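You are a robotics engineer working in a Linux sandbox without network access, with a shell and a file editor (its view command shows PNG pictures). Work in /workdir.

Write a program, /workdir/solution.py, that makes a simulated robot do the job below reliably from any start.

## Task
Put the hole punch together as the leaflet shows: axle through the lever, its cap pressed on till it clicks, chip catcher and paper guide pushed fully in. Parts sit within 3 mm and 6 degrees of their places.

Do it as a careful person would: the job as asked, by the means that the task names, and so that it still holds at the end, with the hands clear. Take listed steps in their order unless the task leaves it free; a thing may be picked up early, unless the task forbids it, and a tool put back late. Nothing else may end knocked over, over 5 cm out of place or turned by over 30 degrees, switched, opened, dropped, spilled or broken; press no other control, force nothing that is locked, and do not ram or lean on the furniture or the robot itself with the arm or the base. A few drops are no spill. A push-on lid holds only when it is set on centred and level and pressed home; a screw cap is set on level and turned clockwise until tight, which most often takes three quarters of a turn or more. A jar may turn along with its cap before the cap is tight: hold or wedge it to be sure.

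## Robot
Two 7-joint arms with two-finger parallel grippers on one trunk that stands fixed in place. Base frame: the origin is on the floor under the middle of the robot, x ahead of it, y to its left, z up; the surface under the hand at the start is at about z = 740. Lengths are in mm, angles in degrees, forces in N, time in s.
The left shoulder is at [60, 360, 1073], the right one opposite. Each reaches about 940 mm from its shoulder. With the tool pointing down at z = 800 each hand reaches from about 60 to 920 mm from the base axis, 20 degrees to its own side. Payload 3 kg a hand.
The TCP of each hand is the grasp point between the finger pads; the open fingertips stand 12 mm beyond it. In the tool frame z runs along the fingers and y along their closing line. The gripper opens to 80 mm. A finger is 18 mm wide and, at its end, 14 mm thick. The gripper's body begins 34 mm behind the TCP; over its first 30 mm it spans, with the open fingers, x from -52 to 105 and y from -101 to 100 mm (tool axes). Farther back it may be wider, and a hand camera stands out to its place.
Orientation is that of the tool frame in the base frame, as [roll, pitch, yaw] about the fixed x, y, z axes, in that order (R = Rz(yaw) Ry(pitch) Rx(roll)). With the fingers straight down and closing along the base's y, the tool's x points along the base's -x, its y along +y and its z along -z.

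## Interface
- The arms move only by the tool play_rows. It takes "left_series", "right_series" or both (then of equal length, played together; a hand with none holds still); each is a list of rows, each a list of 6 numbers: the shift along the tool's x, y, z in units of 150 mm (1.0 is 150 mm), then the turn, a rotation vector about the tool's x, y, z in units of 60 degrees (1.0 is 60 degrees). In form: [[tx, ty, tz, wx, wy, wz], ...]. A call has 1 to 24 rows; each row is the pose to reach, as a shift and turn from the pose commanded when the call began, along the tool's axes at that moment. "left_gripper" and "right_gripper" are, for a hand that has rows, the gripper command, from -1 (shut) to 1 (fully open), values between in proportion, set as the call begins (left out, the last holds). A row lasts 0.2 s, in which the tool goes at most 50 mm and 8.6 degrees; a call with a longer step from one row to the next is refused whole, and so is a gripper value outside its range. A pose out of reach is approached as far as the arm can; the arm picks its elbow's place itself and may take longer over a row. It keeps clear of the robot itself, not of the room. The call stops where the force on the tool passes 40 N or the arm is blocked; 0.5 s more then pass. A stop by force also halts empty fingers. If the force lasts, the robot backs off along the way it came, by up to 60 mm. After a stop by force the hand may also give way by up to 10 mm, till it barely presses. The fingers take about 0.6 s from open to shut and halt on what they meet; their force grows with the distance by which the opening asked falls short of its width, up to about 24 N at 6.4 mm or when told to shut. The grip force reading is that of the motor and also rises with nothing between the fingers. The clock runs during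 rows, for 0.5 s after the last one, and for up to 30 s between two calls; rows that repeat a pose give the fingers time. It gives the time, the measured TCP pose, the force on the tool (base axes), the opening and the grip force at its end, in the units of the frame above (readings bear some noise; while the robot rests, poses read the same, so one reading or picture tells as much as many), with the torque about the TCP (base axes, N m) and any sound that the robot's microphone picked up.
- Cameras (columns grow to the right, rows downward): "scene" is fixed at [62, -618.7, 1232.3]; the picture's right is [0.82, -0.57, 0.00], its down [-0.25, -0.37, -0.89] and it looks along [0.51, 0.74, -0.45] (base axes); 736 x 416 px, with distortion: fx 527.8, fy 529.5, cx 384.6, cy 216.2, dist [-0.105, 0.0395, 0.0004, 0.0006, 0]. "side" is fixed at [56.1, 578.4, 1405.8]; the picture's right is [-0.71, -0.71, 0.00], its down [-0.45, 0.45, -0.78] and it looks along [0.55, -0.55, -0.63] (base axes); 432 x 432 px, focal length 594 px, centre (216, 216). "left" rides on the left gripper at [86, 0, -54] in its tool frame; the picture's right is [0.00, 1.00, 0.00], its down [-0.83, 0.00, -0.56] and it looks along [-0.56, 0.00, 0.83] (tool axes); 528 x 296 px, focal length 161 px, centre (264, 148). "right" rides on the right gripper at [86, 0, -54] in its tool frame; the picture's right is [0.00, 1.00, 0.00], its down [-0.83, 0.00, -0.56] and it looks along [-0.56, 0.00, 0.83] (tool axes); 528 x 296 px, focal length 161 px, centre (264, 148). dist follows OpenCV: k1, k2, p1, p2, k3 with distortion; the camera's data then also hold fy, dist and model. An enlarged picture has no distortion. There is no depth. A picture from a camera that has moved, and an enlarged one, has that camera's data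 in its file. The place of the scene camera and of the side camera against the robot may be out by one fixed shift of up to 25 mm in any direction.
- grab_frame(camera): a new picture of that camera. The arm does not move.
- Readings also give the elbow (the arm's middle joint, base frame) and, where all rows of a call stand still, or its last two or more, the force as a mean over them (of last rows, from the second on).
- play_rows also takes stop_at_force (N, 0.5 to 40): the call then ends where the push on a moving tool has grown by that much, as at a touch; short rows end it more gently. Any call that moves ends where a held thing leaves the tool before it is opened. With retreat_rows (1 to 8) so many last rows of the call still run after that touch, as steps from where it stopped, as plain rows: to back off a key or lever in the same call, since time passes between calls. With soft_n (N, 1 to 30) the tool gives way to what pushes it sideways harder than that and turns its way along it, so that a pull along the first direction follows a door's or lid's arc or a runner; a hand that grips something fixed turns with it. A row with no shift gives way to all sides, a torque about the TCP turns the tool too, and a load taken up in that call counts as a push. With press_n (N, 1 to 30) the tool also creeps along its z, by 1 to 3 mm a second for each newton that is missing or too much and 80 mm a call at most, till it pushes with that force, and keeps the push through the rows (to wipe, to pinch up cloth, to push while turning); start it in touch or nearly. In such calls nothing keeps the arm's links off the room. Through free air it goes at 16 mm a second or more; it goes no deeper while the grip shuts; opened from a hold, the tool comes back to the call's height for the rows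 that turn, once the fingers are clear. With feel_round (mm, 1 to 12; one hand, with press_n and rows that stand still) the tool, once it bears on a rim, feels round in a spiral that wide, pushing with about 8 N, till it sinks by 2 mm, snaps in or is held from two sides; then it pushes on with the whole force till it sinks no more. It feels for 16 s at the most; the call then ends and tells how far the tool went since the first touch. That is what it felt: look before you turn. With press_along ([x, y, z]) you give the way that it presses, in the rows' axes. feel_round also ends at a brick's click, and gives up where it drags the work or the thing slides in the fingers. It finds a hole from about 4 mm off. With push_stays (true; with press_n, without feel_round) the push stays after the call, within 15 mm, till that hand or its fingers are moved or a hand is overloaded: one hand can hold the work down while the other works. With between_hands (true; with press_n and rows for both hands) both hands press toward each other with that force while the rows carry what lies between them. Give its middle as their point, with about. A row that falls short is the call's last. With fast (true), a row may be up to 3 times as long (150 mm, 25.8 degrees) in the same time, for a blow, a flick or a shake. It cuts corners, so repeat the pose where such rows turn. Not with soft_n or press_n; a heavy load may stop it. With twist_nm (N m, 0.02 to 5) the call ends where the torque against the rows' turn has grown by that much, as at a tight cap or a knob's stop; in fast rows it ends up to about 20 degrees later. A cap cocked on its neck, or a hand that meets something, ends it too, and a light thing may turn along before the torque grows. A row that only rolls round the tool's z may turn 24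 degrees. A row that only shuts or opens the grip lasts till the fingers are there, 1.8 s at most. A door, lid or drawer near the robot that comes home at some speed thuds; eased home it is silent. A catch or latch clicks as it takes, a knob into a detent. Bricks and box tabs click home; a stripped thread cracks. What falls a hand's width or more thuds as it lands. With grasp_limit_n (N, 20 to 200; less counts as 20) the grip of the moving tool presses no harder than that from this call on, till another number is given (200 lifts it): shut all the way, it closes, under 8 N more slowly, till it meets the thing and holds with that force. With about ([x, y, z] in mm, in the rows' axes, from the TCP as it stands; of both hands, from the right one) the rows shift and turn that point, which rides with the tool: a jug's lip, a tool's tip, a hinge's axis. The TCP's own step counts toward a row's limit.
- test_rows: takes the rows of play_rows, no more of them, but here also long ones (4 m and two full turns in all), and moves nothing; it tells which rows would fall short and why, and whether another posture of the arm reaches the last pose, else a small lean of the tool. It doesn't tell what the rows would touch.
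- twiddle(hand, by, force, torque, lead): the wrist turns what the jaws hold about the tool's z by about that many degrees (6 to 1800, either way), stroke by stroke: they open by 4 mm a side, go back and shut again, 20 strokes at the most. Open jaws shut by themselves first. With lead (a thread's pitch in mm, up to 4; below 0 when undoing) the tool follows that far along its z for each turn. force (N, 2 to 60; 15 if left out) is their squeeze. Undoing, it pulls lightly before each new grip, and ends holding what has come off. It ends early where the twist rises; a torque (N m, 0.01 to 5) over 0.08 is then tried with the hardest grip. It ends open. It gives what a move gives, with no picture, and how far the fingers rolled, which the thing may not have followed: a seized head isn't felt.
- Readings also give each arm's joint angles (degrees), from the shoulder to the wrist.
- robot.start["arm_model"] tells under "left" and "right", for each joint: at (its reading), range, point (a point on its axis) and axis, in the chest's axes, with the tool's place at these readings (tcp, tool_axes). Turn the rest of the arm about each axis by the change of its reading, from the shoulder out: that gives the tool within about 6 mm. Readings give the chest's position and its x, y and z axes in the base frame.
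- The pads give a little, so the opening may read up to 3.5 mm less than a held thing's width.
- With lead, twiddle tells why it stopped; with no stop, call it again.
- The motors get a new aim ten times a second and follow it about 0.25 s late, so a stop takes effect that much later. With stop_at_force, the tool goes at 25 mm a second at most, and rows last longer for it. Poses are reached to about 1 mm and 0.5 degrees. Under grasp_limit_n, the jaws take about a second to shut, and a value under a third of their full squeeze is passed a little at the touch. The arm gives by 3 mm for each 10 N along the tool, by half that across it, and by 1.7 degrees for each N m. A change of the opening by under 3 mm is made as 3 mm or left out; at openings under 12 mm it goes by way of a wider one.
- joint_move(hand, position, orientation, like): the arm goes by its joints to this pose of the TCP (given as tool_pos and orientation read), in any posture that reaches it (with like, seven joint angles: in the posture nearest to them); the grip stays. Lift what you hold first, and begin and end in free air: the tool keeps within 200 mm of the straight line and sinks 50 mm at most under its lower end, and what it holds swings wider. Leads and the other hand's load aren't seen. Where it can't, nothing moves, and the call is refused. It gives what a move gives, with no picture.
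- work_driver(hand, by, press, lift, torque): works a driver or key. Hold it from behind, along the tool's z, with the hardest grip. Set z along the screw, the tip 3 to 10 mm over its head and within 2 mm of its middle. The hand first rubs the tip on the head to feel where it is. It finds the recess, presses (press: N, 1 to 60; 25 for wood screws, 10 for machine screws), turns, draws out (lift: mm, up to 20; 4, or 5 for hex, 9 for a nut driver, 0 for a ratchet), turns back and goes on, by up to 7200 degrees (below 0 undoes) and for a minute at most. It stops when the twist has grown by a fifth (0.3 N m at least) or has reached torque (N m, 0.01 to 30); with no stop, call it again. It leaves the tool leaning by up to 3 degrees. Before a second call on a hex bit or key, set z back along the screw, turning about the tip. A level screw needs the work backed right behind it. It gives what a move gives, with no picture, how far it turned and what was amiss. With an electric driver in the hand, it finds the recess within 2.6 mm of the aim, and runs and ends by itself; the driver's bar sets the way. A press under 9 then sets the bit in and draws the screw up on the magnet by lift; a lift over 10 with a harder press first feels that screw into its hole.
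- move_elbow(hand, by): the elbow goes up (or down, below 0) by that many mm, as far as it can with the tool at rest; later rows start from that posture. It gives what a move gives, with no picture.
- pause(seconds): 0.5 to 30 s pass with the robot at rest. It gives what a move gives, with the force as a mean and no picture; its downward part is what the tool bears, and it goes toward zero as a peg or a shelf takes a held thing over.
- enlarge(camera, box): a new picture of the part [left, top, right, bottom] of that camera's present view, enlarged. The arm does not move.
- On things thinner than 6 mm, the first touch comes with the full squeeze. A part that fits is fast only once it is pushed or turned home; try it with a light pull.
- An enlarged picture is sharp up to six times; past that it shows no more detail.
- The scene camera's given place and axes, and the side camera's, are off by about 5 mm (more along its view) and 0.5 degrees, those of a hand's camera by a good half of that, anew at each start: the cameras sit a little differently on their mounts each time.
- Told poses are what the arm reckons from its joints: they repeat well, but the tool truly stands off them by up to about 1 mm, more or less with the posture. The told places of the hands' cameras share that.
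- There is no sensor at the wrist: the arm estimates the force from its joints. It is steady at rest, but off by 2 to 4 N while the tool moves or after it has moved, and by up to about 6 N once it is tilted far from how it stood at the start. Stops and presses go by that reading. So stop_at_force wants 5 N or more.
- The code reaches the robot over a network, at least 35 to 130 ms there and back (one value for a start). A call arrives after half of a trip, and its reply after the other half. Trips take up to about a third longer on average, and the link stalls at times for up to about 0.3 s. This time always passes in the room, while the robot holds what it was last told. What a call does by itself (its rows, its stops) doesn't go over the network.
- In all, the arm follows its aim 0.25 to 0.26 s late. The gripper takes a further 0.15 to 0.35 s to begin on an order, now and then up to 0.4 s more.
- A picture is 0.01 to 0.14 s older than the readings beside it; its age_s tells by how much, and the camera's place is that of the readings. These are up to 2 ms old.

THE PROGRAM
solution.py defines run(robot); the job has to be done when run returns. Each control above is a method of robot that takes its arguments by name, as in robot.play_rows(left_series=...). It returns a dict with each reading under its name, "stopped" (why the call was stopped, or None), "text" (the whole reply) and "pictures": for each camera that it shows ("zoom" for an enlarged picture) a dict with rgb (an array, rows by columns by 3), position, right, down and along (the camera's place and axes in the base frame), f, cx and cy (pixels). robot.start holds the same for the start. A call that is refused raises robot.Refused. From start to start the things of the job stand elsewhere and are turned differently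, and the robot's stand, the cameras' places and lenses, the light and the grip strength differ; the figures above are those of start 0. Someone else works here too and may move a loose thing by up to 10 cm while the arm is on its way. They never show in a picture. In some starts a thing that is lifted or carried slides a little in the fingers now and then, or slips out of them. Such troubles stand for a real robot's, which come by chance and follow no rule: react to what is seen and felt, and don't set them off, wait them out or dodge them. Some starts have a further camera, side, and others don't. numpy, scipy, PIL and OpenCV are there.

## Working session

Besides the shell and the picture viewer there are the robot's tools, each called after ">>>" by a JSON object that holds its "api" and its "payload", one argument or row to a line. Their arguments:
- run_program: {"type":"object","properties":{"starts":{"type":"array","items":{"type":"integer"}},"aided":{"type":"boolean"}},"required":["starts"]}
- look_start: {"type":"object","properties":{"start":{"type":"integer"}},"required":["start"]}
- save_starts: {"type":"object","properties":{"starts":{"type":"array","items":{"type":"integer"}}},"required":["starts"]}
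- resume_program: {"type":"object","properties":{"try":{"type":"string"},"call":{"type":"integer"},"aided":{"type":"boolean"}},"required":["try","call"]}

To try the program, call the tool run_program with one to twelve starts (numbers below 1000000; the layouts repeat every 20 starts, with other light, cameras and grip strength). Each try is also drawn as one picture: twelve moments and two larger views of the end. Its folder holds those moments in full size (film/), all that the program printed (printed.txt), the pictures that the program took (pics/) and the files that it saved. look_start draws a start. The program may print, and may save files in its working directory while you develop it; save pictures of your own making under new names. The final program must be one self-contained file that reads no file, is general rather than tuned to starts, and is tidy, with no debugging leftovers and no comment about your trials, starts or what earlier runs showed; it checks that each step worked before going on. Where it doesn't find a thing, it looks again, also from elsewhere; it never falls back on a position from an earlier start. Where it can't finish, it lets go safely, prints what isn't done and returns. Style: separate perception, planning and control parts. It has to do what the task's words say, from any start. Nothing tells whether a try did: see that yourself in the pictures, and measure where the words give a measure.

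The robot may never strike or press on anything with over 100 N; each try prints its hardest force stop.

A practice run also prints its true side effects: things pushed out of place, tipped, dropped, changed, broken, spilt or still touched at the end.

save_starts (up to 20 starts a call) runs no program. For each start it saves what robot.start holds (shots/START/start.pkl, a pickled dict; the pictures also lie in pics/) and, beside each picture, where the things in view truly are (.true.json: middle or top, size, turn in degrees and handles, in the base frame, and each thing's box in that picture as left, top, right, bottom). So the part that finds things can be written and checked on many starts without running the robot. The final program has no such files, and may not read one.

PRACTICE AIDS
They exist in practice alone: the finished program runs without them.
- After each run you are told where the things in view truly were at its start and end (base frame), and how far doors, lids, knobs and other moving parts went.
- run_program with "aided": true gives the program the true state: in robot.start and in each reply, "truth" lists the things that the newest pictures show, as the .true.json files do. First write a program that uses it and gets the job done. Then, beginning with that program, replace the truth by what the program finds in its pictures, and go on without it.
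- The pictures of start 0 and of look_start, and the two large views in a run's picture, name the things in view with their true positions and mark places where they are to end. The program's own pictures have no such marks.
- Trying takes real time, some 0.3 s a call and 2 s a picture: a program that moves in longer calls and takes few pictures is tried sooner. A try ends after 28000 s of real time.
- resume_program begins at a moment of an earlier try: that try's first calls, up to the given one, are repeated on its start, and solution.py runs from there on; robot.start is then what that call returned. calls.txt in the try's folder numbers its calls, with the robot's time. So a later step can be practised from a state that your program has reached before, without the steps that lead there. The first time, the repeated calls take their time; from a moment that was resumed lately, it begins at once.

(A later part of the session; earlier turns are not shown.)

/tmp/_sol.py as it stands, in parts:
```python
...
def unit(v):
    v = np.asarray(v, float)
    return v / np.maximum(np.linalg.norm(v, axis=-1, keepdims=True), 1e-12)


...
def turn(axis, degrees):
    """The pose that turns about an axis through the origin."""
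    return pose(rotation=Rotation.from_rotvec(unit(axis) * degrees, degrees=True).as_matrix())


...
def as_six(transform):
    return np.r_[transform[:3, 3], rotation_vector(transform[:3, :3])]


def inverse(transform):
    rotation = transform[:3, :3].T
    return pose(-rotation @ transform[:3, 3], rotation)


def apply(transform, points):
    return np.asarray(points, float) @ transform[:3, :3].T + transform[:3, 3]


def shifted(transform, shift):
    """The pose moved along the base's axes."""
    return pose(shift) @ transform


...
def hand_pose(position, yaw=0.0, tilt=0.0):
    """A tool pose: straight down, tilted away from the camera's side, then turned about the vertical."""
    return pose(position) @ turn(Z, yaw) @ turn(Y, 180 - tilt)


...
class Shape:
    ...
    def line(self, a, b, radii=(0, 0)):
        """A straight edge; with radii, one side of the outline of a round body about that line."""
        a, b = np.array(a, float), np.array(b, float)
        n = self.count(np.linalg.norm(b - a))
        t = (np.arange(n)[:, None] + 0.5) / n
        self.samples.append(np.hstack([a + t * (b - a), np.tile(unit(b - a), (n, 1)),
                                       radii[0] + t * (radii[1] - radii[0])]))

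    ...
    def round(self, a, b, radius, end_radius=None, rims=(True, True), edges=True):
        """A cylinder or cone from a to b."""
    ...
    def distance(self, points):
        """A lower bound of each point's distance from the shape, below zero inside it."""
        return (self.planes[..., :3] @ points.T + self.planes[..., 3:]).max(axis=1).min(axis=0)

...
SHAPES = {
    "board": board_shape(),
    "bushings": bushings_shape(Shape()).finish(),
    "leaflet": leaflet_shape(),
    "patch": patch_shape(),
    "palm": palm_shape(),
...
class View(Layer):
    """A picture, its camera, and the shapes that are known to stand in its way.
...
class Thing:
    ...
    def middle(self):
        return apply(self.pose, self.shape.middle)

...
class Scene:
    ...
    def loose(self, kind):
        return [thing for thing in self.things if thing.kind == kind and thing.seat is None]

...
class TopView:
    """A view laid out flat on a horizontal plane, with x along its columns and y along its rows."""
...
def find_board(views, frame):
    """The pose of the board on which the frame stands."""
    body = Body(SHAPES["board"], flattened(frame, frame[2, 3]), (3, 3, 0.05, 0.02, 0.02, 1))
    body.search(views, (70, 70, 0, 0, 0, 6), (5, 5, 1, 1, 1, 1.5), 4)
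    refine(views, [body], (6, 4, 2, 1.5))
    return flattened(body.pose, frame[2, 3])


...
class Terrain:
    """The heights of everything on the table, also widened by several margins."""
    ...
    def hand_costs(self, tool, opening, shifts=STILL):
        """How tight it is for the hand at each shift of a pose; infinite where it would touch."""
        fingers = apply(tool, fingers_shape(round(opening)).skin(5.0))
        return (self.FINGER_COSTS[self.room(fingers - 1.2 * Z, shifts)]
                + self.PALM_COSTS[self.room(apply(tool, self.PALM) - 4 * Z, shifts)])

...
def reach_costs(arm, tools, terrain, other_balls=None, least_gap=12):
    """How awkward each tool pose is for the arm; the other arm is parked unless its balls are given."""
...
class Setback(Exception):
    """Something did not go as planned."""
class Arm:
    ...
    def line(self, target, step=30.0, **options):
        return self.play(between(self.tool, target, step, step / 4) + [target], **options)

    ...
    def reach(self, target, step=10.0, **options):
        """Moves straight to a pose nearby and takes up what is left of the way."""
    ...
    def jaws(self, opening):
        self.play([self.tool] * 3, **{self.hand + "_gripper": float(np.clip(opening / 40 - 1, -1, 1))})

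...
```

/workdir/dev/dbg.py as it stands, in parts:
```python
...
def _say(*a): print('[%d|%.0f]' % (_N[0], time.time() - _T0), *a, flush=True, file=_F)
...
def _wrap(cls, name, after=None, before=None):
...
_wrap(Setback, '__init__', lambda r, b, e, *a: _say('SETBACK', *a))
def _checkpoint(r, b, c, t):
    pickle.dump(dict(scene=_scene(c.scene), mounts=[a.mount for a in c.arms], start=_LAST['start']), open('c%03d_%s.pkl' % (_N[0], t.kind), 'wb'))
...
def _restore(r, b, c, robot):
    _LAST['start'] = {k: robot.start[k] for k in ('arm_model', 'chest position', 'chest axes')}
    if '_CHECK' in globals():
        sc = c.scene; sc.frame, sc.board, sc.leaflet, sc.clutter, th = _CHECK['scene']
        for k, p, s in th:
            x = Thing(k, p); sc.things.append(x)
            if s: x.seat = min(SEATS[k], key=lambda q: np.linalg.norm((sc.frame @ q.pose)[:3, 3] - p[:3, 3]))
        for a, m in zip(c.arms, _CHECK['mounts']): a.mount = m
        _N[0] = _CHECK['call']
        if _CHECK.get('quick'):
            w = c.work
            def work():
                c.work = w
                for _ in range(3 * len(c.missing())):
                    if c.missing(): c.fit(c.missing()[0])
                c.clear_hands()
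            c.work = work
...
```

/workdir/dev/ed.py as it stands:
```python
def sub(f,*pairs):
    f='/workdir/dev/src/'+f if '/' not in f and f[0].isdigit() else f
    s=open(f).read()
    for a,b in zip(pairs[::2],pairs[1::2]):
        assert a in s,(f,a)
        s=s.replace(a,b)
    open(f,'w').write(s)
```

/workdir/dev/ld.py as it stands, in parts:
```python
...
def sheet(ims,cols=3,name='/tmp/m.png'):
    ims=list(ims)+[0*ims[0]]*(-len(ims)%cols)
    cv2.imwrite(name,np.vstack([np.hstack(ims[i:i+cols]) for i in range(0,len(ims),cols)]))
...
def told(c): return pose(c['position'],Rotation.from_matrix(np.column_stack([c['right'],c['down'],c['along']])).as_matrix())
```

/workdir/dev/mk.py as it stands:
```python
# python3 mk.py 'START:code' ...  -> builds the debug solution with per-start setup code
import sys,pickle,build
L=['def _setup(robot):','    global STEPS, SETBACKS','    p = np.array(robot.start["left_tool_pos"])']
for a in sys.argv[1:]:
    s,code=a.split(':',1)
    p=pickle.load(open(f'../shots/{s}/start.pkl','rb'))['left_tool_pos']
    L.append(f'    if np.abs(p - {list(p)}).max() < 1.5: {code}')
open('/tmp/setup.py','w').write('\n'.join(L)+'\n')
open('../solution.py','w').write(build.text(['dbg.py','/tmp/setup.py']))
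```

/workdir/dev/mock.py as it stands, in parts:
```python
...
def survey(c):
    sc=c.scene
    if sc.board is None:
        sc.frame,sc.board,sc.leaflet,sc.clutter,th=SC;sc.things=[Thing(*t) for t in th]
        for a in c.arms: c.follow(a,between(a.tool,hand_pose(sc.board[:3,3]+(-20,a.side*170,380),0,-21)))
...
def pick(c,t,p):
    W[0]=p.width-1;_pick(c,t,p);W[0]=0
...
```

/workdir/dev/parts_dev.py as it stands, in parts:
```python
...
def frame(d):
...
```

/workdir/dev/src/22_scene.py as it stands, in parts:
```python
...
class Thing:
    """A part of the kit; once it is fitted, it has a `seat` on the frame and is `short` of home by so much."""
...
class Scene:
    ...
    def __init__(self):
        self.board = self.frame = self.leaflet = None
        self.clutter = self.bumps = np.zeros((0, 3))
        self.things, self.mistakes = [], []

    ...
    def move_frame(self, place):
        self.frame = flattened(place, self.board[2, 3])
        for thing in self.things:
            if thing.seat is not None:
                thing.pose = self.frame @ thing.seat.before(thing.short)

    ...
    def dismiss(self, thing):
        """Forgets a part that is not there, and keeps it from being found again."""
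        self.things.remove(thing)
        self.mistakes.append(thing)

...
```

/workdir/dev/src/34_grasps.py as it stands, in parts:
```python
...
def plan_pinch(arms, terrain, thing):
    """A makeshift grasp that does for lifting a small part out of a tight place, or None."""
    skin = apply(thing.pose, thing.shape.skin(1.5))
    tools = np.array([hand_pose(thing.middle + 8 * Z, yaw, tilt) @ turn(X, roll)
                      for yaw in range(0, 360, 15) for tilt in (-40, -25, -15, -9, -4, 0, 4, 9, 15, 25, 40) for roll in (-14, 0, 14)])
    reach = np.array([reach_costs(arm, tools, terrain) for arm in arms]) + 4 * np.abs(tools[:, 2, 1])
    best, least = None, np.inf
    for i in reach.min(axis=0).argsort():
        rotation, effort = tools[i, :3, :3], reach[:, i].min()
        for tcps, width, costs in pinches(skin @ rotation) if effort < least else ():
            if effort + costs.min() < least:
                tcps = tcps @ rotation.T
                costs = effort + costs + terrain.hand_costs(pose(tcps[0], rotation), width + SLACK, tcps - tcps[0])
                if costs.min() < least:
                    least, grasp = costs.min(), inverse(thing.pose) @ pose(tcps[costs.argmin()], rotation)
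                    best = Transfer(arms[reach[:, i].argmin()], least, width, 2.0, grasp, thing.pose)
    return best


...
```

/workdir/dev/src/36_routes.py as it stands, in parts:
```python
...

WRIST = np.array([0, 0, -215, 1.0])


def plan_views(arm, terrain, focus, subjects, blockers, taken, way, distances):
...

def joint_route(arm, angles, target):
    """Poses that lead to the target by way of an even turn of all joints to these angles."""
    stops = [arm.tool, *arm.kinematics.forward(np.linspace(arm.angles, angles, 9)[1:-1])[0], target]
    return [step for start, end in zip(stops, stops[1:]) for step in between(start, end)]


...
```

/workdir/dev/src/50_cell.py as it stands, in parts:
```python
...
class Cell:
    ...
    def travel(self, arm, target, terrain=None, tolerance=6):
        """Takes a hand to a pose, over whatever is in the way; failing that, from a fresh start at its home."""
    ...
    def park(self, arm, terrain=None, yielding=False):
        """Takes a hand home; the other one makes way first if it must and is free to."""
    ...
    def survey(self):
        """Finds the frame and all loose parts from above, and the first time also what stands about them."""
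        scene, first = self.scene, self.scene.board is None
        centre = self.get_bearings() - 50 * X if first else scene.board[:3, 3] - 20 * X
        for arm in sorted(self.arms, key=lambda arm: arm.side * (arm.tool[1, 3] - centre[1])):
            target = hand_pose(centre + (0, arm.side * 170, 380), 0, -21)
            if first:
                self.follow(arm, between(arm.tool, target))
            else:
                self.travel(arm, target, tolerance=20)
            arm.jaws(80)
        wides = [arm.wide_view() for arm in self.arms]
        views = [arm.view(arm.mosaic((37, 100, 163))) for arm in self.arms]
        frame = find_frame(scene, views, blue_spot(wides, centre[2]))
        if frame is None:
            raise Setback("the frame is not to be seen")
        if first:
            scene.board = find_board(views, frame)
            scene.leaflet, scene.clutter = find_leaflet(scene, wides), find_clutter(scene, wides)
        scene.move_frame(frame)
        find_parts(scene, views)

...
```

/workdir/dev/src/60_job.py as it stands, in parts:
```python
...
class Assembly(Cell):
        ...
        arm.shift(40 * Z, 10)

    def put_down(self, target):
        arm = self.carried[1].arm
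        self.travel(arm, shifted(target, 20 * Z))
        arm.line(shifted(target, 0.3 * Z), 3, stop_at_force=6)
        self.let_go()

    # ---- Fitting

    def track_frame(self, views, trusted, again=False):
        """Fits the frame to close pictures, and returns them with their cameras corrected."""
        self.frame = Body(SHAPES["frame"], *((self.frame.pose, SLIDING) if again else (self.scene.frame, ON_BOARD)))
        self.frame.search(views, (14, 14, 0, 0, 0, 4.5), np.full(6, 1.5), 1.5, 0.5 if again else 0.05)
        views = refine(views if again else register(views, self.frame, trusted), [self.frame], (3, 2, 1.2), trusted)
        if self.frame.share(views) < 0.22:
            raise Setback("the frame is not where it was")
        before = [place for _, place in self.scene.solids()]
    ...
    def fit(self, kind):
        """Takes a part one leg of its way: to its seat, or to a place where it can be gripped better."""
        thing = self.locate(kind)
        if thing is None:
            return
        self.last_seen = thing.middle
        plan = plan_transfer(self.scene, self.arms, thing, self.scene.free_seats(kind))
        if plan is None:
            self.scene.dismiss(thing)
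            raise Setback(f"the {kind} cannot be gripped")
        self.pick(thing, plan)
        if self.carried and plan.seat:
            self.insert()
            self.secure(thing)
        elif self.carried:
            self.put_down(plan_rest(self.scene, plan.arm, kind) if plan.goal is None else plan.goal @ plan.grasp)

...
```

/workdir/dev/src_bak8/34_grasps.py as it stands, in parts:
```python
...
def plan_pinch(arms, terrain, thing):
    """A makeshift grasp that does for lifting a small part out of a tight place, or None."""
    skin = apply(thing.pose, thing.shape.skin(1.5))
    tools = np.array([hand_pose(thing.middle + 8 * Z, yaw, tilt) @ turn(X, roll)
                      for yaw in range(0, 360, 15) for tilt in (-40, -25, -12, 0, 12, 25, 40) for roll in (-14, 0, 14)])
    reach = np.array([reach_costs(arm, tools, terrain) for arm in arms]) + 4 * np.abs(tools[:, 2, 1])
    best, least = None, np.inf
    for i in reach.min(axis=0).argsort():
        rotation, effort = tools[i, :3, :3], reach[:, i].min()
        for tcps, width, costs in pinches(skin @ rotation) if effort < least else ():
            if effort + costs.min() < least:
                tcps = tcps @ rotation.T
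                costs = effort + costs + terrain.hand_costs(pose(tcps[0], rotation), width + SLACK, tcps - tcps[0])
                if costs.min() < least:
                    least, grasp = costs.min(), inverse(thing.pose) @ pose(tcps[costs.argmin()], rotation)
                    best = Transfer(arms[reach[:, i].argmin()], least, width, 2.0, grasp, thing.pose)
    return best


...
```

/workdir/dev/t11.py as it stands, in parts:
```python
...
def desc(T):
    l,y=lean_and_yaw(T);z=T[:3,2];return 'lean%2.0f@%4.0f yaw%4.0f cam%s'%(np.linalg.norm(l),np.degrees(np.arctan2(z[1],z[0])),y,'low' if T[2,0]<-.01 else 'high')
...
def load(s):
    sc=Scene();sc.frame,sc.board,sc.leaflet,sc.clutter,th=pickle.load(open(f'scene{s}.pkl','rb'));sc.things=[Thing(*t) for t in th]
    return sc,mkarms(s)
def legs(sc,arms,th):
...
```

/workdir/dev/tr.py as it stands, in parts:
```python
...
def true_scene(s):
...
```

```bash
cd /workdir/dev; export OMP_NUM_THREADS=1 OPENBLAS_NUM_THREADS=1; cat > t45.py <<'E'
from tr import *
sc,arms=true_scene(18);print(as_six(sc.leaflet),[(t.kind,t.middle) for t in sc.things if t.kind=='spring'])
th=max(sc.loose('spring'),key=lambda t:t.middle[0]);te=Terrain(sc,[th])
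for yaw in (0,180):
  for tilt in range(-24,25,3):
    best=None
    for dx in (-6,-4,-2,0,2,4,6):
      for dz in (4,8,12,16,19):
        T=hand_pose(th.middle+(dx,0,dz),yaw,tilt);c=te.hand_costs(T,25)[0]
        if np.isfinite(c): best=(best or [])+[(dx,dz,round(c,1))]
    print(yaw,tilt,[reach_costs(a,T[None],te).round(1) for a in arms],best)
ims=[cv2.imread(f'../shots/18/pics/000_{n}.png') for n in('scene',)]
cv2.imwrite('/tmp/m.png',cv2.resize(ims[0][60:330,330:736],None,fx=2.2,fy=2.2,interpolation=cv2.INTER_CUBIC))
E
python3 t45.py | cut -c1-200; cat src/30_kinematics.py
```

```text
[820. -15. 740.   0.   0.   0.] [('spring', array([601., 115., 758.])), ('spring', array([776.,  -3., 758.]))]
0 -24 [array([inf]), array([inf])] [(-6, 12, np.float64(1.6)), (-6, 16, np.float64(1.6)), (-6, 19, np.float64(1.0)), (-4, 16, np.float64(1.0)), (-4, 19, np.float64(1.0)), (-2, 19, np.float64(1.0))]
0 -21 [array([inf]), array([inf])] [(-6, 8, np.float64(1.6)), (-6, 12, np.float64(1.0)), (-6, 16, np.float64(1.0)), (-6, 19, np.float64(1.0)), (-4, 8, np.float64(1.0)), (-4, 12, np.float64(1.0)), (-4,
0 -18 [array([inf]), array([inf])] [(-6, 8, np.float64(1.0)), (-6, 12, np.float64(1.0)), (-6, 16, np.float64(1.0)), (-6, 19, np.float64(1.0)), (-4, 8, np.float64(0.5)), (-4, 12, np.float64(0.5)), (-4,
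0 -15 [array([inf]), array([inf])] [(-6, 8, np.float64(1.0)), (-6, 12, np.float64(1.0)), (-6, 16, np.float64(1.0)), (-6, 19, np.float64(1.0)), (-4, 8, np.float64(1.0)), (-4, 12, np.float64(1.0)), (-4,
0 -12 [array([inf]), array([inf])] [(-4, 8, np.float64(1.0)), (-4, 12, np.float64(1.0)), (-4, 16, np.float64(1.0)), (-4, 19, np.float64(1.0)), (-2, 8, np.float64(0.8)), (-2, 12, np.float64(0.8)), (-2,
0 -9 [array([inf]), array([inf])] [(0, 4, np.float64(1.0)), (0, 8, np.float64(0.8)), (0, 12, np.float64(0.8)), (0, 16, np.float64(0.8)), (0, 19, np.float64(0.8)), (2, 4, np.float64(1.0)), (2, 8, np.fl
0 -6 [array([inf]), array([inf])] [(4, 4, np.float64(0.8)), (4, 8, np.float64(0.8)), (4, 12, np.float64(0.8)), (4, 16, np.float64(0.8)), (4, 19, np.float64(0.8)), (6, 4, np.float64(0.8)), (6, 8, np.fl
0 -3 [array([inf]), array([inf])] [(6, 8, np.float64(0.8)), (6, 12, np.float64(0.8)), (6, 16, np.float64(0.8)), (6, 19, np.float64(0.8))]
0 0 [array([inf]), array([inf])] None
0 3 [array([0.4]), array([0.2])] None
0 6 [array([0.]), array([0.])] None
0 9 [array([0.]), array([0.])] None
0 12 [array([0.]), array([0.])] None
0 15 [array([0.]), array([0.])] None
0 18 [array([0.1]), array([0.1])] None
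0 21 [array([0.1]), array([0.2])] None
0 24 [array([0.3]), array([0.3])] None
180 -24 [array([0.3]), array([0.3])] None
180 -21 [array([0.2]), array([0.2])] None
180 -18 [array([0.1]), array([0.1])] None
180 -15 [array([0.]), array([0.])] None
180 -12 [array([0.]), array([0.])] None
180 -9 [array([0.]), array([0.])] None
180 -6 [array([0.]), array([0.])] None
180 -3 [array([0.4]), array([0.2])] None
180 0 [array([inf]), array([inf])] None
180 3 [array([inf]), array([inf])] None
180 6 [array([inf]), array([inf])] None
180 9 [array([inf]), array([inf])] None
180 12 [array([inf]), array([inf])] None
180 15 [array([inf]), array([inf])] None
180 18 [array([inf]), array([inf])] None
180 21 [array([inf]), array([inf])] None
180 24 [array([inf]), array([inf])] None


# ======================================================================================================================
# Planning: kinematics
# ======================================================================================================================

class Kinematics:
    """One arm's joints, worked for many postures at once."""

    EASY = np.array([0, 10, 0, 110, 0, 60, -45.0])
    PULL = np.array([0.4, 0, 1, 0, 0.6, 0.1, 0.05])
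    ARM_BALLS = ((1, 2, 0.5, 75), (1, 2, 1, 75), (3, 4, 0, 75), (3, 4, 0.25, 70), (3, 4, 0.5, 65), (3, 4, 0.75, 65), (3, 4, 1, 70))
    HAND_BALLS = np.array([(0, 0, -215, 65), (0, 0, -140, 52), (-15, 0, -72, 48), (4, 62, -72, 55), (4, -62, -72, 55),
                           (92, 0, -68, 28), (0, 20, -12, 26), (0, -20, -12, 26)], float)

    def __init__(self, start, hand):
        model = start["arm_model"][hand]
        chest = pose(start["chest position"], np.array(start["chest axes"], float).T)
        self.zero = np.array(model["at"], float)
        self.low, self.high = np.array(model["range"], float).T
        self.anchors = apply(chest, model["point"])
        self.axes = unit(np.array(model["axis"], float) @ chest[:3, :3].T)
        self.tool = chest @ pose(model["tcp"], Rotation.from_matrix(np.array(model["tool_axes"], float).T).as_matrix())

    def forward(self, angles):
        """Tool poses, and the joints' anchor points and axes."""
        turns = np.radians(angles - self.zero)
        rotation, shift = np.tile(np.eye(3), (len(angles), 1, 1)), np.zeros((len(angles), 3))
        anchors, axes = [], []
        for anchor, axis, angle in zip(self.anchors, self.axes, turns.T):
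            anchors.append(rotation @ anchor + shift)
            axes.append(rotation @ axis)
            cross = np.cross(np.eye(3), axis)
            rotation = rotation @ (np.eye(3) + np.sin(angle)[:, None, None] * cross
                                   + (1 - np.cos(angle))[:, None, None] * (cross @ cross))
            shift = anchors[-1] - rotation @ anchor
        tools = np.tile(np.eye(4), (len(angles), 1, 1))
        tools[:, :3, :3], tools[:, :3, 3] = rotation, shift
        return tools @ self.tool, np.stack(anchors, axis=1), np.stack(axes, axis=1)

    def balls(self, angles, load=None):
        """The centres (for each posture) and the radii of balls that enclose the arm, the hand and its load."""
        tools, anchors, _ = self.forward(np.atleast_2d(angles))
        links = [anchors[:, a] + share * (anchors[:, b] - anchors[:, a]) for a, b, share, _ in self.ARM_BALLS]
        hand = self.HAND_BALLS
        if load:
            hand = np.vstack([hand, np.insert(apply(load.pose, load.shape.skin(25.0)), 3, 0, axis=1)])
        centres = hand[:, :3] @ tools[:, :3, :3].transpose(0, 2, 1) + tools[:, None, :3, 3]
        radii = np.r_[[ball[3] for ball in self.ARM_BALLS], hand[:, 3]]
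        return np.concatenate([np.stack(links, axis=1), centres], axis=1), radii

    def solve(self, targets, angles, rounds=26):
        """Postures for the target poses, found from the given ones, and whether each reaches its target."""
        angles = np.array(np.broadcast_to(angles, (len(targets), 7)), float)
        low, high = self.low + 4, self.high - 4
        for step in range(rounds + 1):
            tools, anchors, axes = self.forward(angles)
            twist = Rotation.from_matrix(targets[:, :3, :3] @ tools[:, :3, :3].transpose(0, 2, 1)).as_rotvec()
            error = np.hstack([(targets[:, :3, 3] - tools[:, :3, 3]) / 300, twist])
            if step == rounds:
                return angles, np.linalg.norm(error, axis=1) < 0.004
            jacobian = np.concatenate([np.cross(axes, tools[:, None, :3, 3] - anchors) / 300, axes], axis=2)
            crowding = np.maximum(low + 25 - angles, 0) - np.maximum(angles - high + 25, 0)
            wish = np.radians(0.12 * self.PULL * (self.EASY - angles) + 0.3 * crowding) * (step < rounds - 4)
            freedom = np.clip(np.minimum(angles - low, high - angles) / 8, 0.05, 1)[..., None]
            left = error - np.einsum("nj,njk->nk", wish, jacobian)
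            gram = jacobian.transpose(0, 2, 1) @ (jacobian * freedom) + 1e-3 * np.eye(6)
            change = wish + ((jacobian * freedom) @ np.linalg.solve(gram, left[..., None]))[..., 0]
            change *= np.minimum(1, 0.4 / np.maximum(np.abs(change).max(axis=1, keepdims=True), 1e-9))
            angles = np.clip(angles + np.degrees(change), low, high)

    def strain(self, angles):
        """How awkward postures are: near joint limits, with a straight elbow or wrist, or with the elbow swung aside."""
        room = np.minimum(angles - self.low, self.high - angles)
        return (np.sum(np.maximum(1 - room / 25, 0) ** 2, axis=1) * 2 + np.maximum(1 - (angles[:, 3] - 27) / 25, 0) ** 2
                + 1.5 * np.maximum(1 - angles[:, 5] / 28, 0) ** 2 + (angles[:, 2] / 70) ** 2 + (angles[:, 4] / 130) ** 2
                + np.maximum(np.abs(angles[:, 4]) / 20 - 5, 0) ** 2)

    def postures(self, targets):
        """The easiest posture for each target, and its strain (infinite where it is out of reach)."""
        seeds = [self.EASY + (0, 0, 0, 0, bend, 0, roll) for bend, roll in ((0, -70), (0, 70), (90, -80), (-90, 80))]
        angles, reached = self.solve(np.tile(targets, (len(seeds), 1, 1)), np.repeat(seeds, len(targets), axis=0))
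        strain = np.where(reached, self.strain(angles), np.inf).reshape(len(seeds), -1)
        best = strain.argmin(axis=0), np.arange(len(targets))
        return angles.reshape(len(seeds), -1, 7)[best], strain[best]
```

View /tmp/m.png

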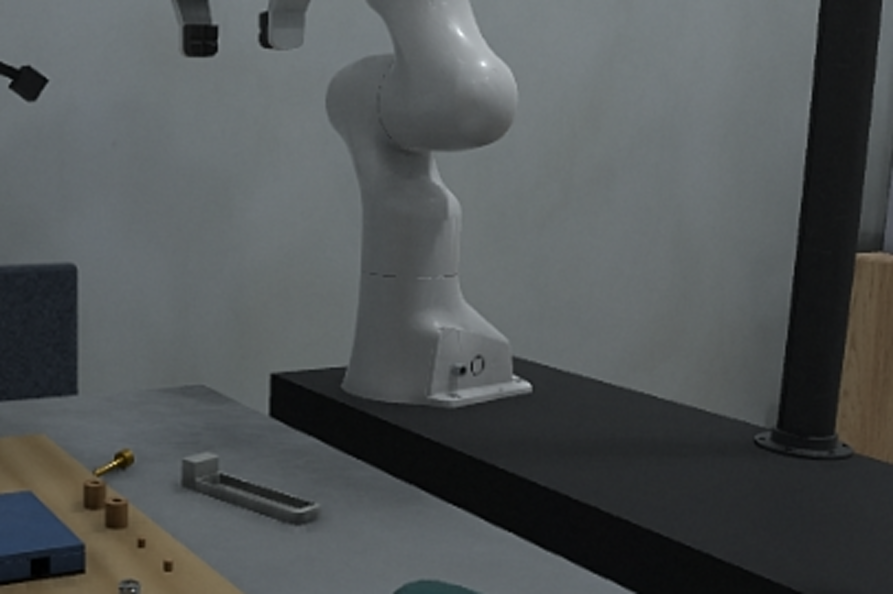

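```bash
cd /workdir/dev; export OMP_NUM_THREADS=1 OPENBLAS_NUM_THREADS=1; cat > t45.py <<'E'
from tr import *
sc,arms=true_scene(18);print(arms[0].kinematics.low,arms[0].kinematics.high)
th=max(sc.loose('spring'),key=lambda t:t.middle[0]);te=Terrain(sc,[th])
for roll in (-20,-14,-7,7,14,20):
  for tilt in (-12,-9,-6,-3):
    best=[]
    for dx in (-4,-2,0,2,4,6):
      for dz in (8,12,16):
        T=hand_pose(th.middle+(dx,0,dz),0,tilt)@turn(X,roll);c=te.hand_costs(T,25)[0]+min(reach_costs(a,T[None],te)[0] for a in arms)
        if np.isfinite(c): best+=[(dx,dz,float(round(c,1)))]
    print(roll,tilt,best)
E
python3 t45.py | cut -c1-200
```

```text
[-164.  -99. -164.    6. -164.  -33. -209.] [164.  99. 164. 174. 164. 179. 119.]
-20 -12 []
-20 -9 []
-20 -6 [(6, 12, 1.3), (6, 16, 1.2)]
-20 -3 []
-14 -12 []
-14 -9 []
-14 -6 []
-14 -3 []
-7 -12 []
-7 -9 []
-7 -6 []
-7 -3 []
7 -12 []
7 -9 []
7 -6 []
7 -3 []
14 -12 []
14 -9 []
14 -6 []
14 -3 []
20 -12 []
20 -9 []
20 -6 [(6, 12, 1.7), (6, 16, 1.6)]
20 -3 []
```

```bash
cd /workdir/dev; export OMP_NUM_THREADS=1 OPENBLAS_NUM_THREADS=1; python3 - <<'E'
from ed import sub
sub('34_grasps.py','''for tilt in (-40, -25, -15, -9, -4, 0, 4, 9, 15, 25, 40)''','''for tilt in (-40, -25, -12, 0, 12, 25, 40)''')
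sub('36_routes.py','''def joint_route(''','''def plan_drag(scene, arms, thing):
    """The arm, the tool pose on the frame's back wall and the shift that take the frame away from a part beside it."""
    offset = apply(inverse(scene.frame), thing.middle)
    shift = -28 * unit(scene.frame[:3, :2] @ (offset[:2] - np.clip(offset[:2], (-75, -61), (75, 61))))
    astray = np.linalg.norm(scene.frame[:3, 3] + shift - scene.first_frame[:3, 3])
    if astray > 45 or not shift.any() or SHAPES["frame"].distance(offset[None])[0] > 50:
        return None
    terrain = Terrain(scene)
    tools = np.array([scene.frame @ hand_pose((57.5, 0, 68), yaw, tilt) for yaw in (-90, 90) for tilt in (-15, 0, 15)])
    costs = np.array([reach_costs(arm, tools, terrain) for arm in arms])
    costs += [terrain.hand_costs(tool, WALL_OPENING)[0] for tool in tools]
    arm, tool = np.unravel_index(costs.argmin(), costs.shape)
    return (arms[arm], tools[tool], shift) if np.isfinite(costs.min()) else None


def joint_route(''',
'''WRIST = np.array([0, 0, -215, 1.0])
''','''WRIST = np.array([0, 0, -215, 1.0])
WALL_OPENING = 50
''')
sub('22_scene.py','self.board = self.frame = self.leaflet = None','self.board = self.frame = self.first_frame = self.leaflet = None')
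sub('50_cell.py','scene.board = find_board(views, frame)','scene.board, scene.first_frame = find_board(views, frame), frame')
sub('60_job.py','''    # ---- Fitting
''','''    def make_room(self, thing):
        """Slides the frame away from a part that lies too close to it to be gripped."""
        drag = plan_drag(self.scene, self.arms, thing)
        if drag is None:
            self.scene.dismiss(thing)
            raise Setback(f"the {thing.kind} cannot be gripped")
        arm, tool, shift = drag
        self.park(arm.other)
        arm.jaws(WALL_OPENING)
        self.travel(arm, shifted(tool, 40 * Z))
        arm.way_out = arm.tool
        if arm.reach(tool, 5, stop_at_force=8):
            raise Setback("the fingers do not get down to the frame")
        arm.jaws(0)
        arm.shift(shift, 3, stop_at_force=14)
        arm.jaws(WALL_OPENING)
        self.scene.move_frame(shifted(self.scene.frame, (arm.tool - tool)[:3, 3]))
        arm.way_out = shifted(arm.tool, 40 * Z)

    # ---- Fitting
''',
'''        if plan is None:
            self.scene.dismiss(thing)
            raise Setback(f"the {kind} cannot be gripped")
        self.pick(thing, plan)
''','''        if plan is None:
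            self.make_room(thing)
            return
        self.pick(thing, plan)
''')
sub('dbg.py','sc = c.scene; sc.frame, sc.board, sc.leaflet, sc.clutter, th = _CHECK[\'scene\']','sc = c.scene; sc.frame, sc.board, sc.leaflet, sc.clutter, th = _CHECK[\'scene\']; sc.first_frame = sc.frame',
"def _checkpoint(","_wrap(Assembly, 'make_room', lambda r, b, c, t: _say('make_room', as_six(c.scene.frame)))\ndef _checkpoint(")
sub('mock.py','sc.things=[Thing(*t) for t in th]','sc.things=[Thing(*t) for t in th];sc.first_frame=sc.frame')
E
cat > t45.py <<'E'
from tr import *
sc,arms=true_scene(18);sc.first_frame=sc.frame
th=max(sc.loose('spring'),key=lambda t:t.middle[0]);a,T,s=plan_drag(sc,arms,th);print(a.hand,desc(T),T[:3,3],s)
sc.move_frame(shifted(sc.frame,s))
legs(sc,arms,th)
for kind in 'spring pin pin lever axle cap catcher guide'.split(): legs(sc,arms,sc.loose(kind)[0])
E
python3 t45.py | cut -c1-200 > /tmp/a & python3 t33.py lever,axle,catcher,guide 0 1 2 3 4 5 6 7 8 9 10 11 12 13 14 15 16 17 18 19 | awk '/NO|STAGE|==/ || $3>3' | cut -c1-170; wait; cat /tmp/a
```

```text
== 0 [630.  35. 748.]
catcher right 4.3 [-207. -230.   10.] ax-0.1 | lean 4@  14 yaw  14 camlow | lean 0@  90 yaw  90 camhigh | g [123.   0.  16.] short 45 3s
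guide   left  3.9 [-156.  261.   14.] ax-0.1 | lean 6@  10 yaw  10 camlow | lean 0@ -90 yaw -90 camhigh | g [137.4   0.   17. ] short 0 1s
== 1 [680.  35. 748.]
guide   left  1.5 [-139.  293.   14.] ax-0.1 | lean 6@-152 yaw  28 camhigh | lean 0@ -45 yaw -45 camhigh | g [81.  0. 15.] STAGE [359. -24. 740.] 4s
== 2 [630.  35. 748.]
== 3 [730. -15. 748.]
guide   left  0.8 [-177.  267.    6.] ax0.0 | lean 0@  68 yaw  68 camhigh | lean 0@ -45 yaw -45 camhigh | g [137.4   0.   21. ] STAGE [409. -44. 740.] 4s
== 4 [680. -15. 748.]
== 5 [630.  35. 748.]
== 6 [680. 135. 748.]
== 7 [680.  35. 748.]
== 8 [630.  85. 748.]
guide   left  1.9 [-110.  313.    6.] ax0.0 | lean 0@  83 yaw  83 camhigh | lean 0@  45 yaw  45 camhigh | g [137.4   2.   24. ] STAGE [309.   6. 740.] 4s
== 9 [630.  35. 748.]
== 10 [730. -15. 748.]
== 11 [630. -15. 748.]
== 12 [630. -65. 748.]
== 13 [730.  35. 748.]
== 14 [630. 135. 748.]
guide   left  1.9 [-144.  278.   14.] ax0.0 | lean15@  98 yaw -82 camhigh | lean15@  90 yaw -90 camhigh | g [137.4   0.   26. ] STAGE [288.  65. 740.] 4s
== 15 [630. 135. 748.]
== 16 [680.  35. 748.]
== 17 [630.  35. 748.]
guide   left  3.3 [-161.  201.   14.] ax-0.1 | lean 6@ -43 yaw -43 camlow | lean 0@ -90 yaw -90 camhigh | g [137.4   0.   17. ] short 0 1s
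== 18 [680. -15. 748.]
guide   right 1.2 [-177.  286.   12.] ax0.1 | lean 4@   9 yaw   9 camlow | lean 0@   0 yaw   0 camhigh | g [83.  0. 14.] STAGE [338.  85. 740.] 4s
== 19 [730.  35. 748.]
right lean 0@  90 yaw  90 camhigh [737.5 -15.  816. ] [-28.  -0.  -0.]
spring  right 1.5 [124.  12.  10.] ax1.0 | lean11@  -0 yaw  -0 camlow | lean11@  -0 yaw  -0 camlow | g [18.  0.  3.] short 0 5s
spring  left  0.6 [-51. 130.  10.] ax1.0 | lean11@ 144 yaw -36 camhigh | lean11@  -0 yaw 180 camhigh | g [18.  0.  0.] short 0 3s
pin     left  2.3 [42. 91.  6.] ax0.1 | lean15@ -99 yaw -99 camlow | lean68@  36 yaw-144 camhigh | g [45.1  0.   7. ] short 0 2s
pin     left  2.3 [-156. -170.   -2.] ax0.1 | lean48@  29 yaw-151 camhigh | lean34@  18 yaw  18 camlow | g [49.1  0.   7. ] short 0 1s
lever   left  0.6 [ 33. 250.  11.] ax-0.2 | lean 3@ 177 yaw  -3 camhigh | lean15@ 180 yaw  -0 camhigh | g [65.71  0.   13.53] short 0 4s
axle    right 1.2 [ 102. -176.   18.] ax0.0 | lean 0@  90 yaw  90 camhigh | lean 0@  90 yaw  90 camhigh | g [145.2   0.    2. ] short 0 1s
cap     left  3.6 [ -23. -254.   13.] ax0.0 | lean45@ -90 yaw  90 camhigh | lean45@ -90 yaw  90 camhigh | g [18.4  0.   8. ] short 0 0s
catcher right 1.5 [-233.  -53.    5.] ax0.0 | lean30@ 109 yaw -71 camhigh | lean30@  90 yaw -90 camhigh | g [129.   0.  19.] short 22 3s
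guide   right 1.2 [-149.  286.   12.] ax0.1 | lean 4@   9 yaw   9 camlow | lean 0@   0 yaw   0 camhigh | g [83.  0. 14.] STAGE [338.  85. 740.] 5s
guide   left  0.8 [-242.  100.    6.] ax0.0 | lean15@ 180 yaw 180 camlow | lean15@ -90 yaw -90 camlow | g [139.4   0.   18. ] short 0 1s
```

```bash
cd /workdir/dev; export OMP_NUM_THREADS=1 OPENBLAS_NUM_THREADS=1; cat > t46.py <<'E'
from tr import *
ims=[]
for s in (14,12,3,8,18,5):
    im=None
    for h in('left','right'):
        c=json.load(open(f'../shots/{s}/pics/000_{h}.json'));c['rgb']=cv2.imread(f'../shots/{s}/pics/000_{h}.png')
        v=View(c,told(c));t=TopView(v,(0,-700),(1000,700),740,3.0);a=t.rgb*t.valid[...,None]
        im=a if im is None else np.where(im.sum(2,keepdims=True)>0,im,a)
    im=np.clip(im*1.2,0,255).astype(np.uint8).copy()
    for x in range(100,1000,100): cv2.line(im,(x//3,0),(x//3,466),(0,0,255) if x==300 else (0,120,120),1)
    cv2.putText(im,str(s),(3,14),0,.5,(0,255,255));ims.append(im)
sheet(ims,3)
E
python3 t46.py
```

```text
(no output)
```

View /tmp/m.png

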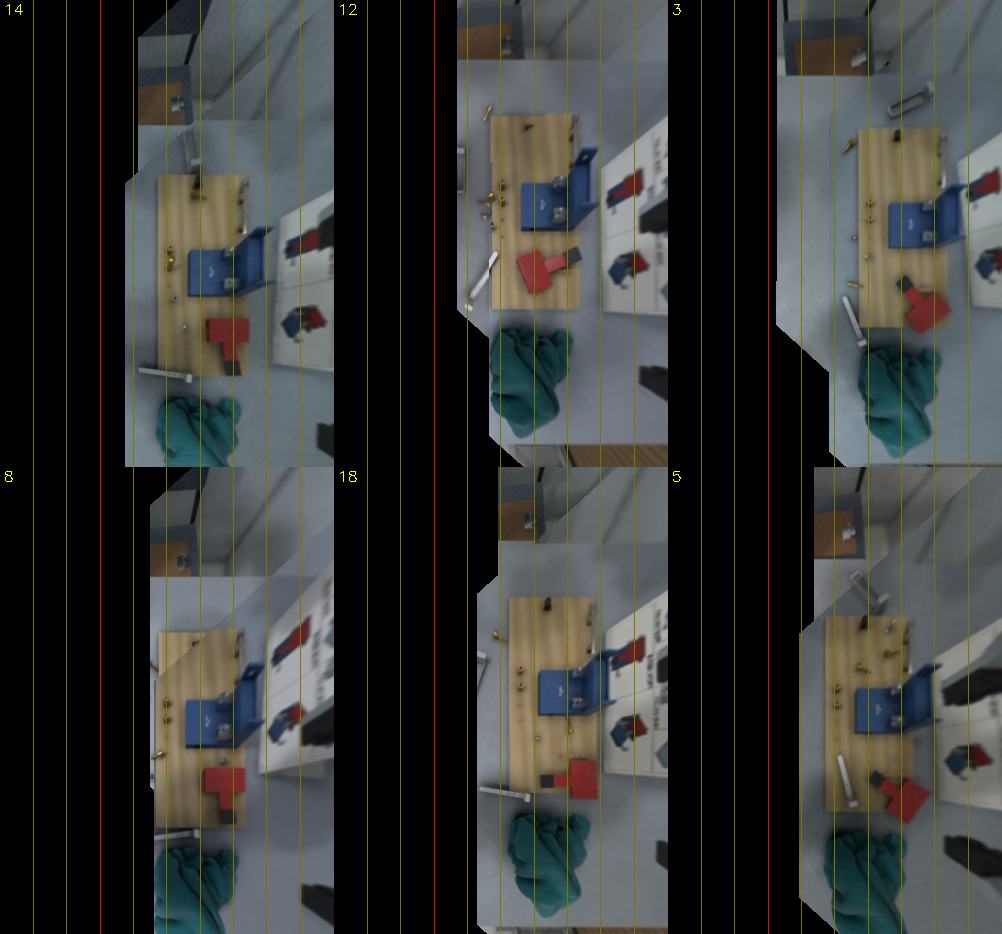

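```bash
cd /workdir/dev; export OMP_NUM_THREADS=1 OPENBLAS_NUM_THREADS=1; sed -i "s/for h in('left','right'):/for h in('scene',):/" t46.py; python3 t46.py
```

```text
(no output)
```

View /tmp/m.png

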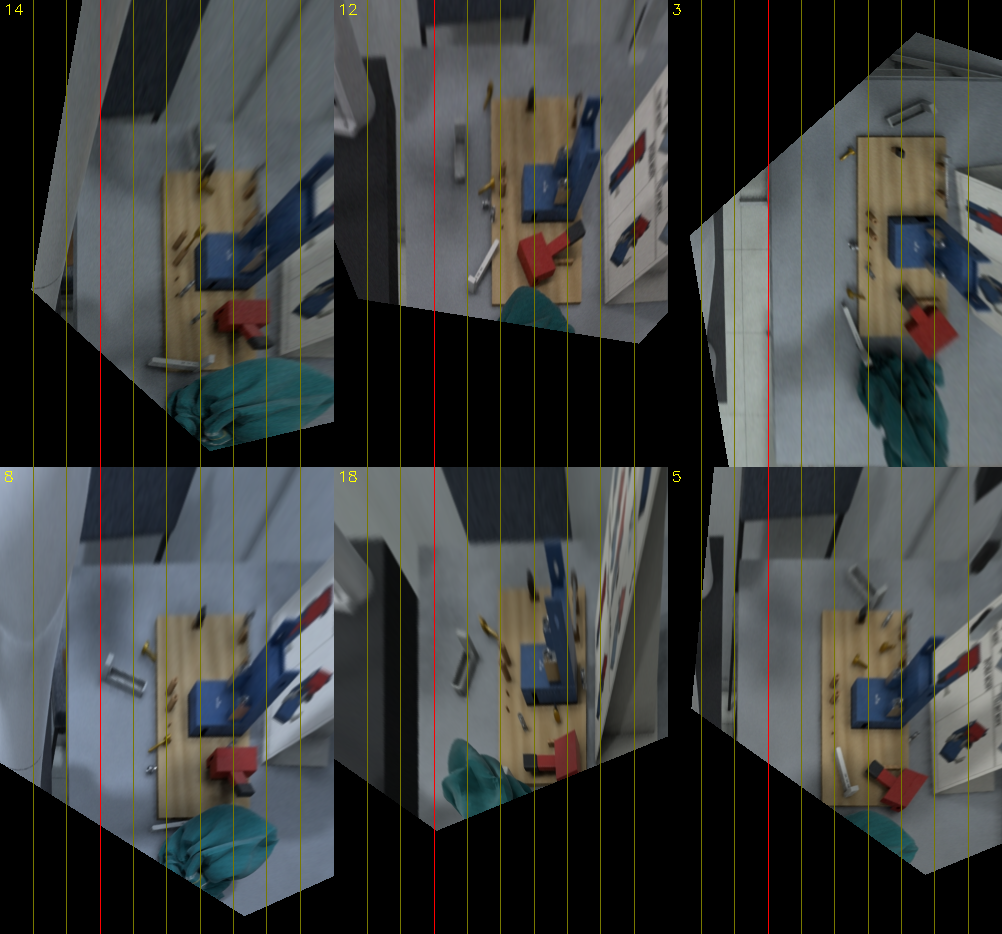

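```bash
cd /workdir/dev; export OMP_NUM_THREADS=1 OPENBLAS_NUM_THREADS=1; timeout 500 python3 mock.py 34 | tail -8; python3 mk.py
```

```text
[350|73] plan catcher right 1.8 [ 572 -169  759] lean31@-96 yaw80 -> [646  22 771] lean30@90 yaw-90 g[123.   0.  19.] short 45
[384|76]   touch left [637 212 764] lean50@-90 yaw90 [0. 0. 0.] q[-13  44  19 111  60  44  40] d[ 7 -5  2] gap 138
[401|78]   touch left [637 212 766] lean40@-90 yaw90 [0. 0. 0.] q[-10  41  18 113  52  36  48] d[ 7 -6  3] gap 588
[404|79]   touch right [646  -3 772] lean30@90 yaw90 [0. 0. 0.] q[  5  50  26 102  23  22 -90] d[  7 -11   7] gap 138
[421|87] plan guide left 1.9 [552 424 774] lean16@101 yaw-82 -> [426  66 766] lean15@90 yaw-90 g[137.4   0.   26. ] STAGING
[440|90] plan guide left 0.8 [427  66 760] lean15@-180 yaw-180 -> [587 245 771] lean15@-90 yaw-90 g[139.4   0.   19. ] short 0
[472|93]   touch right [586  59 766] lean40@90 yaw-90 [0. 0. 0.] q[  2  53  37 107  39  12  75] d[ 14 -22  13] gap 167
```

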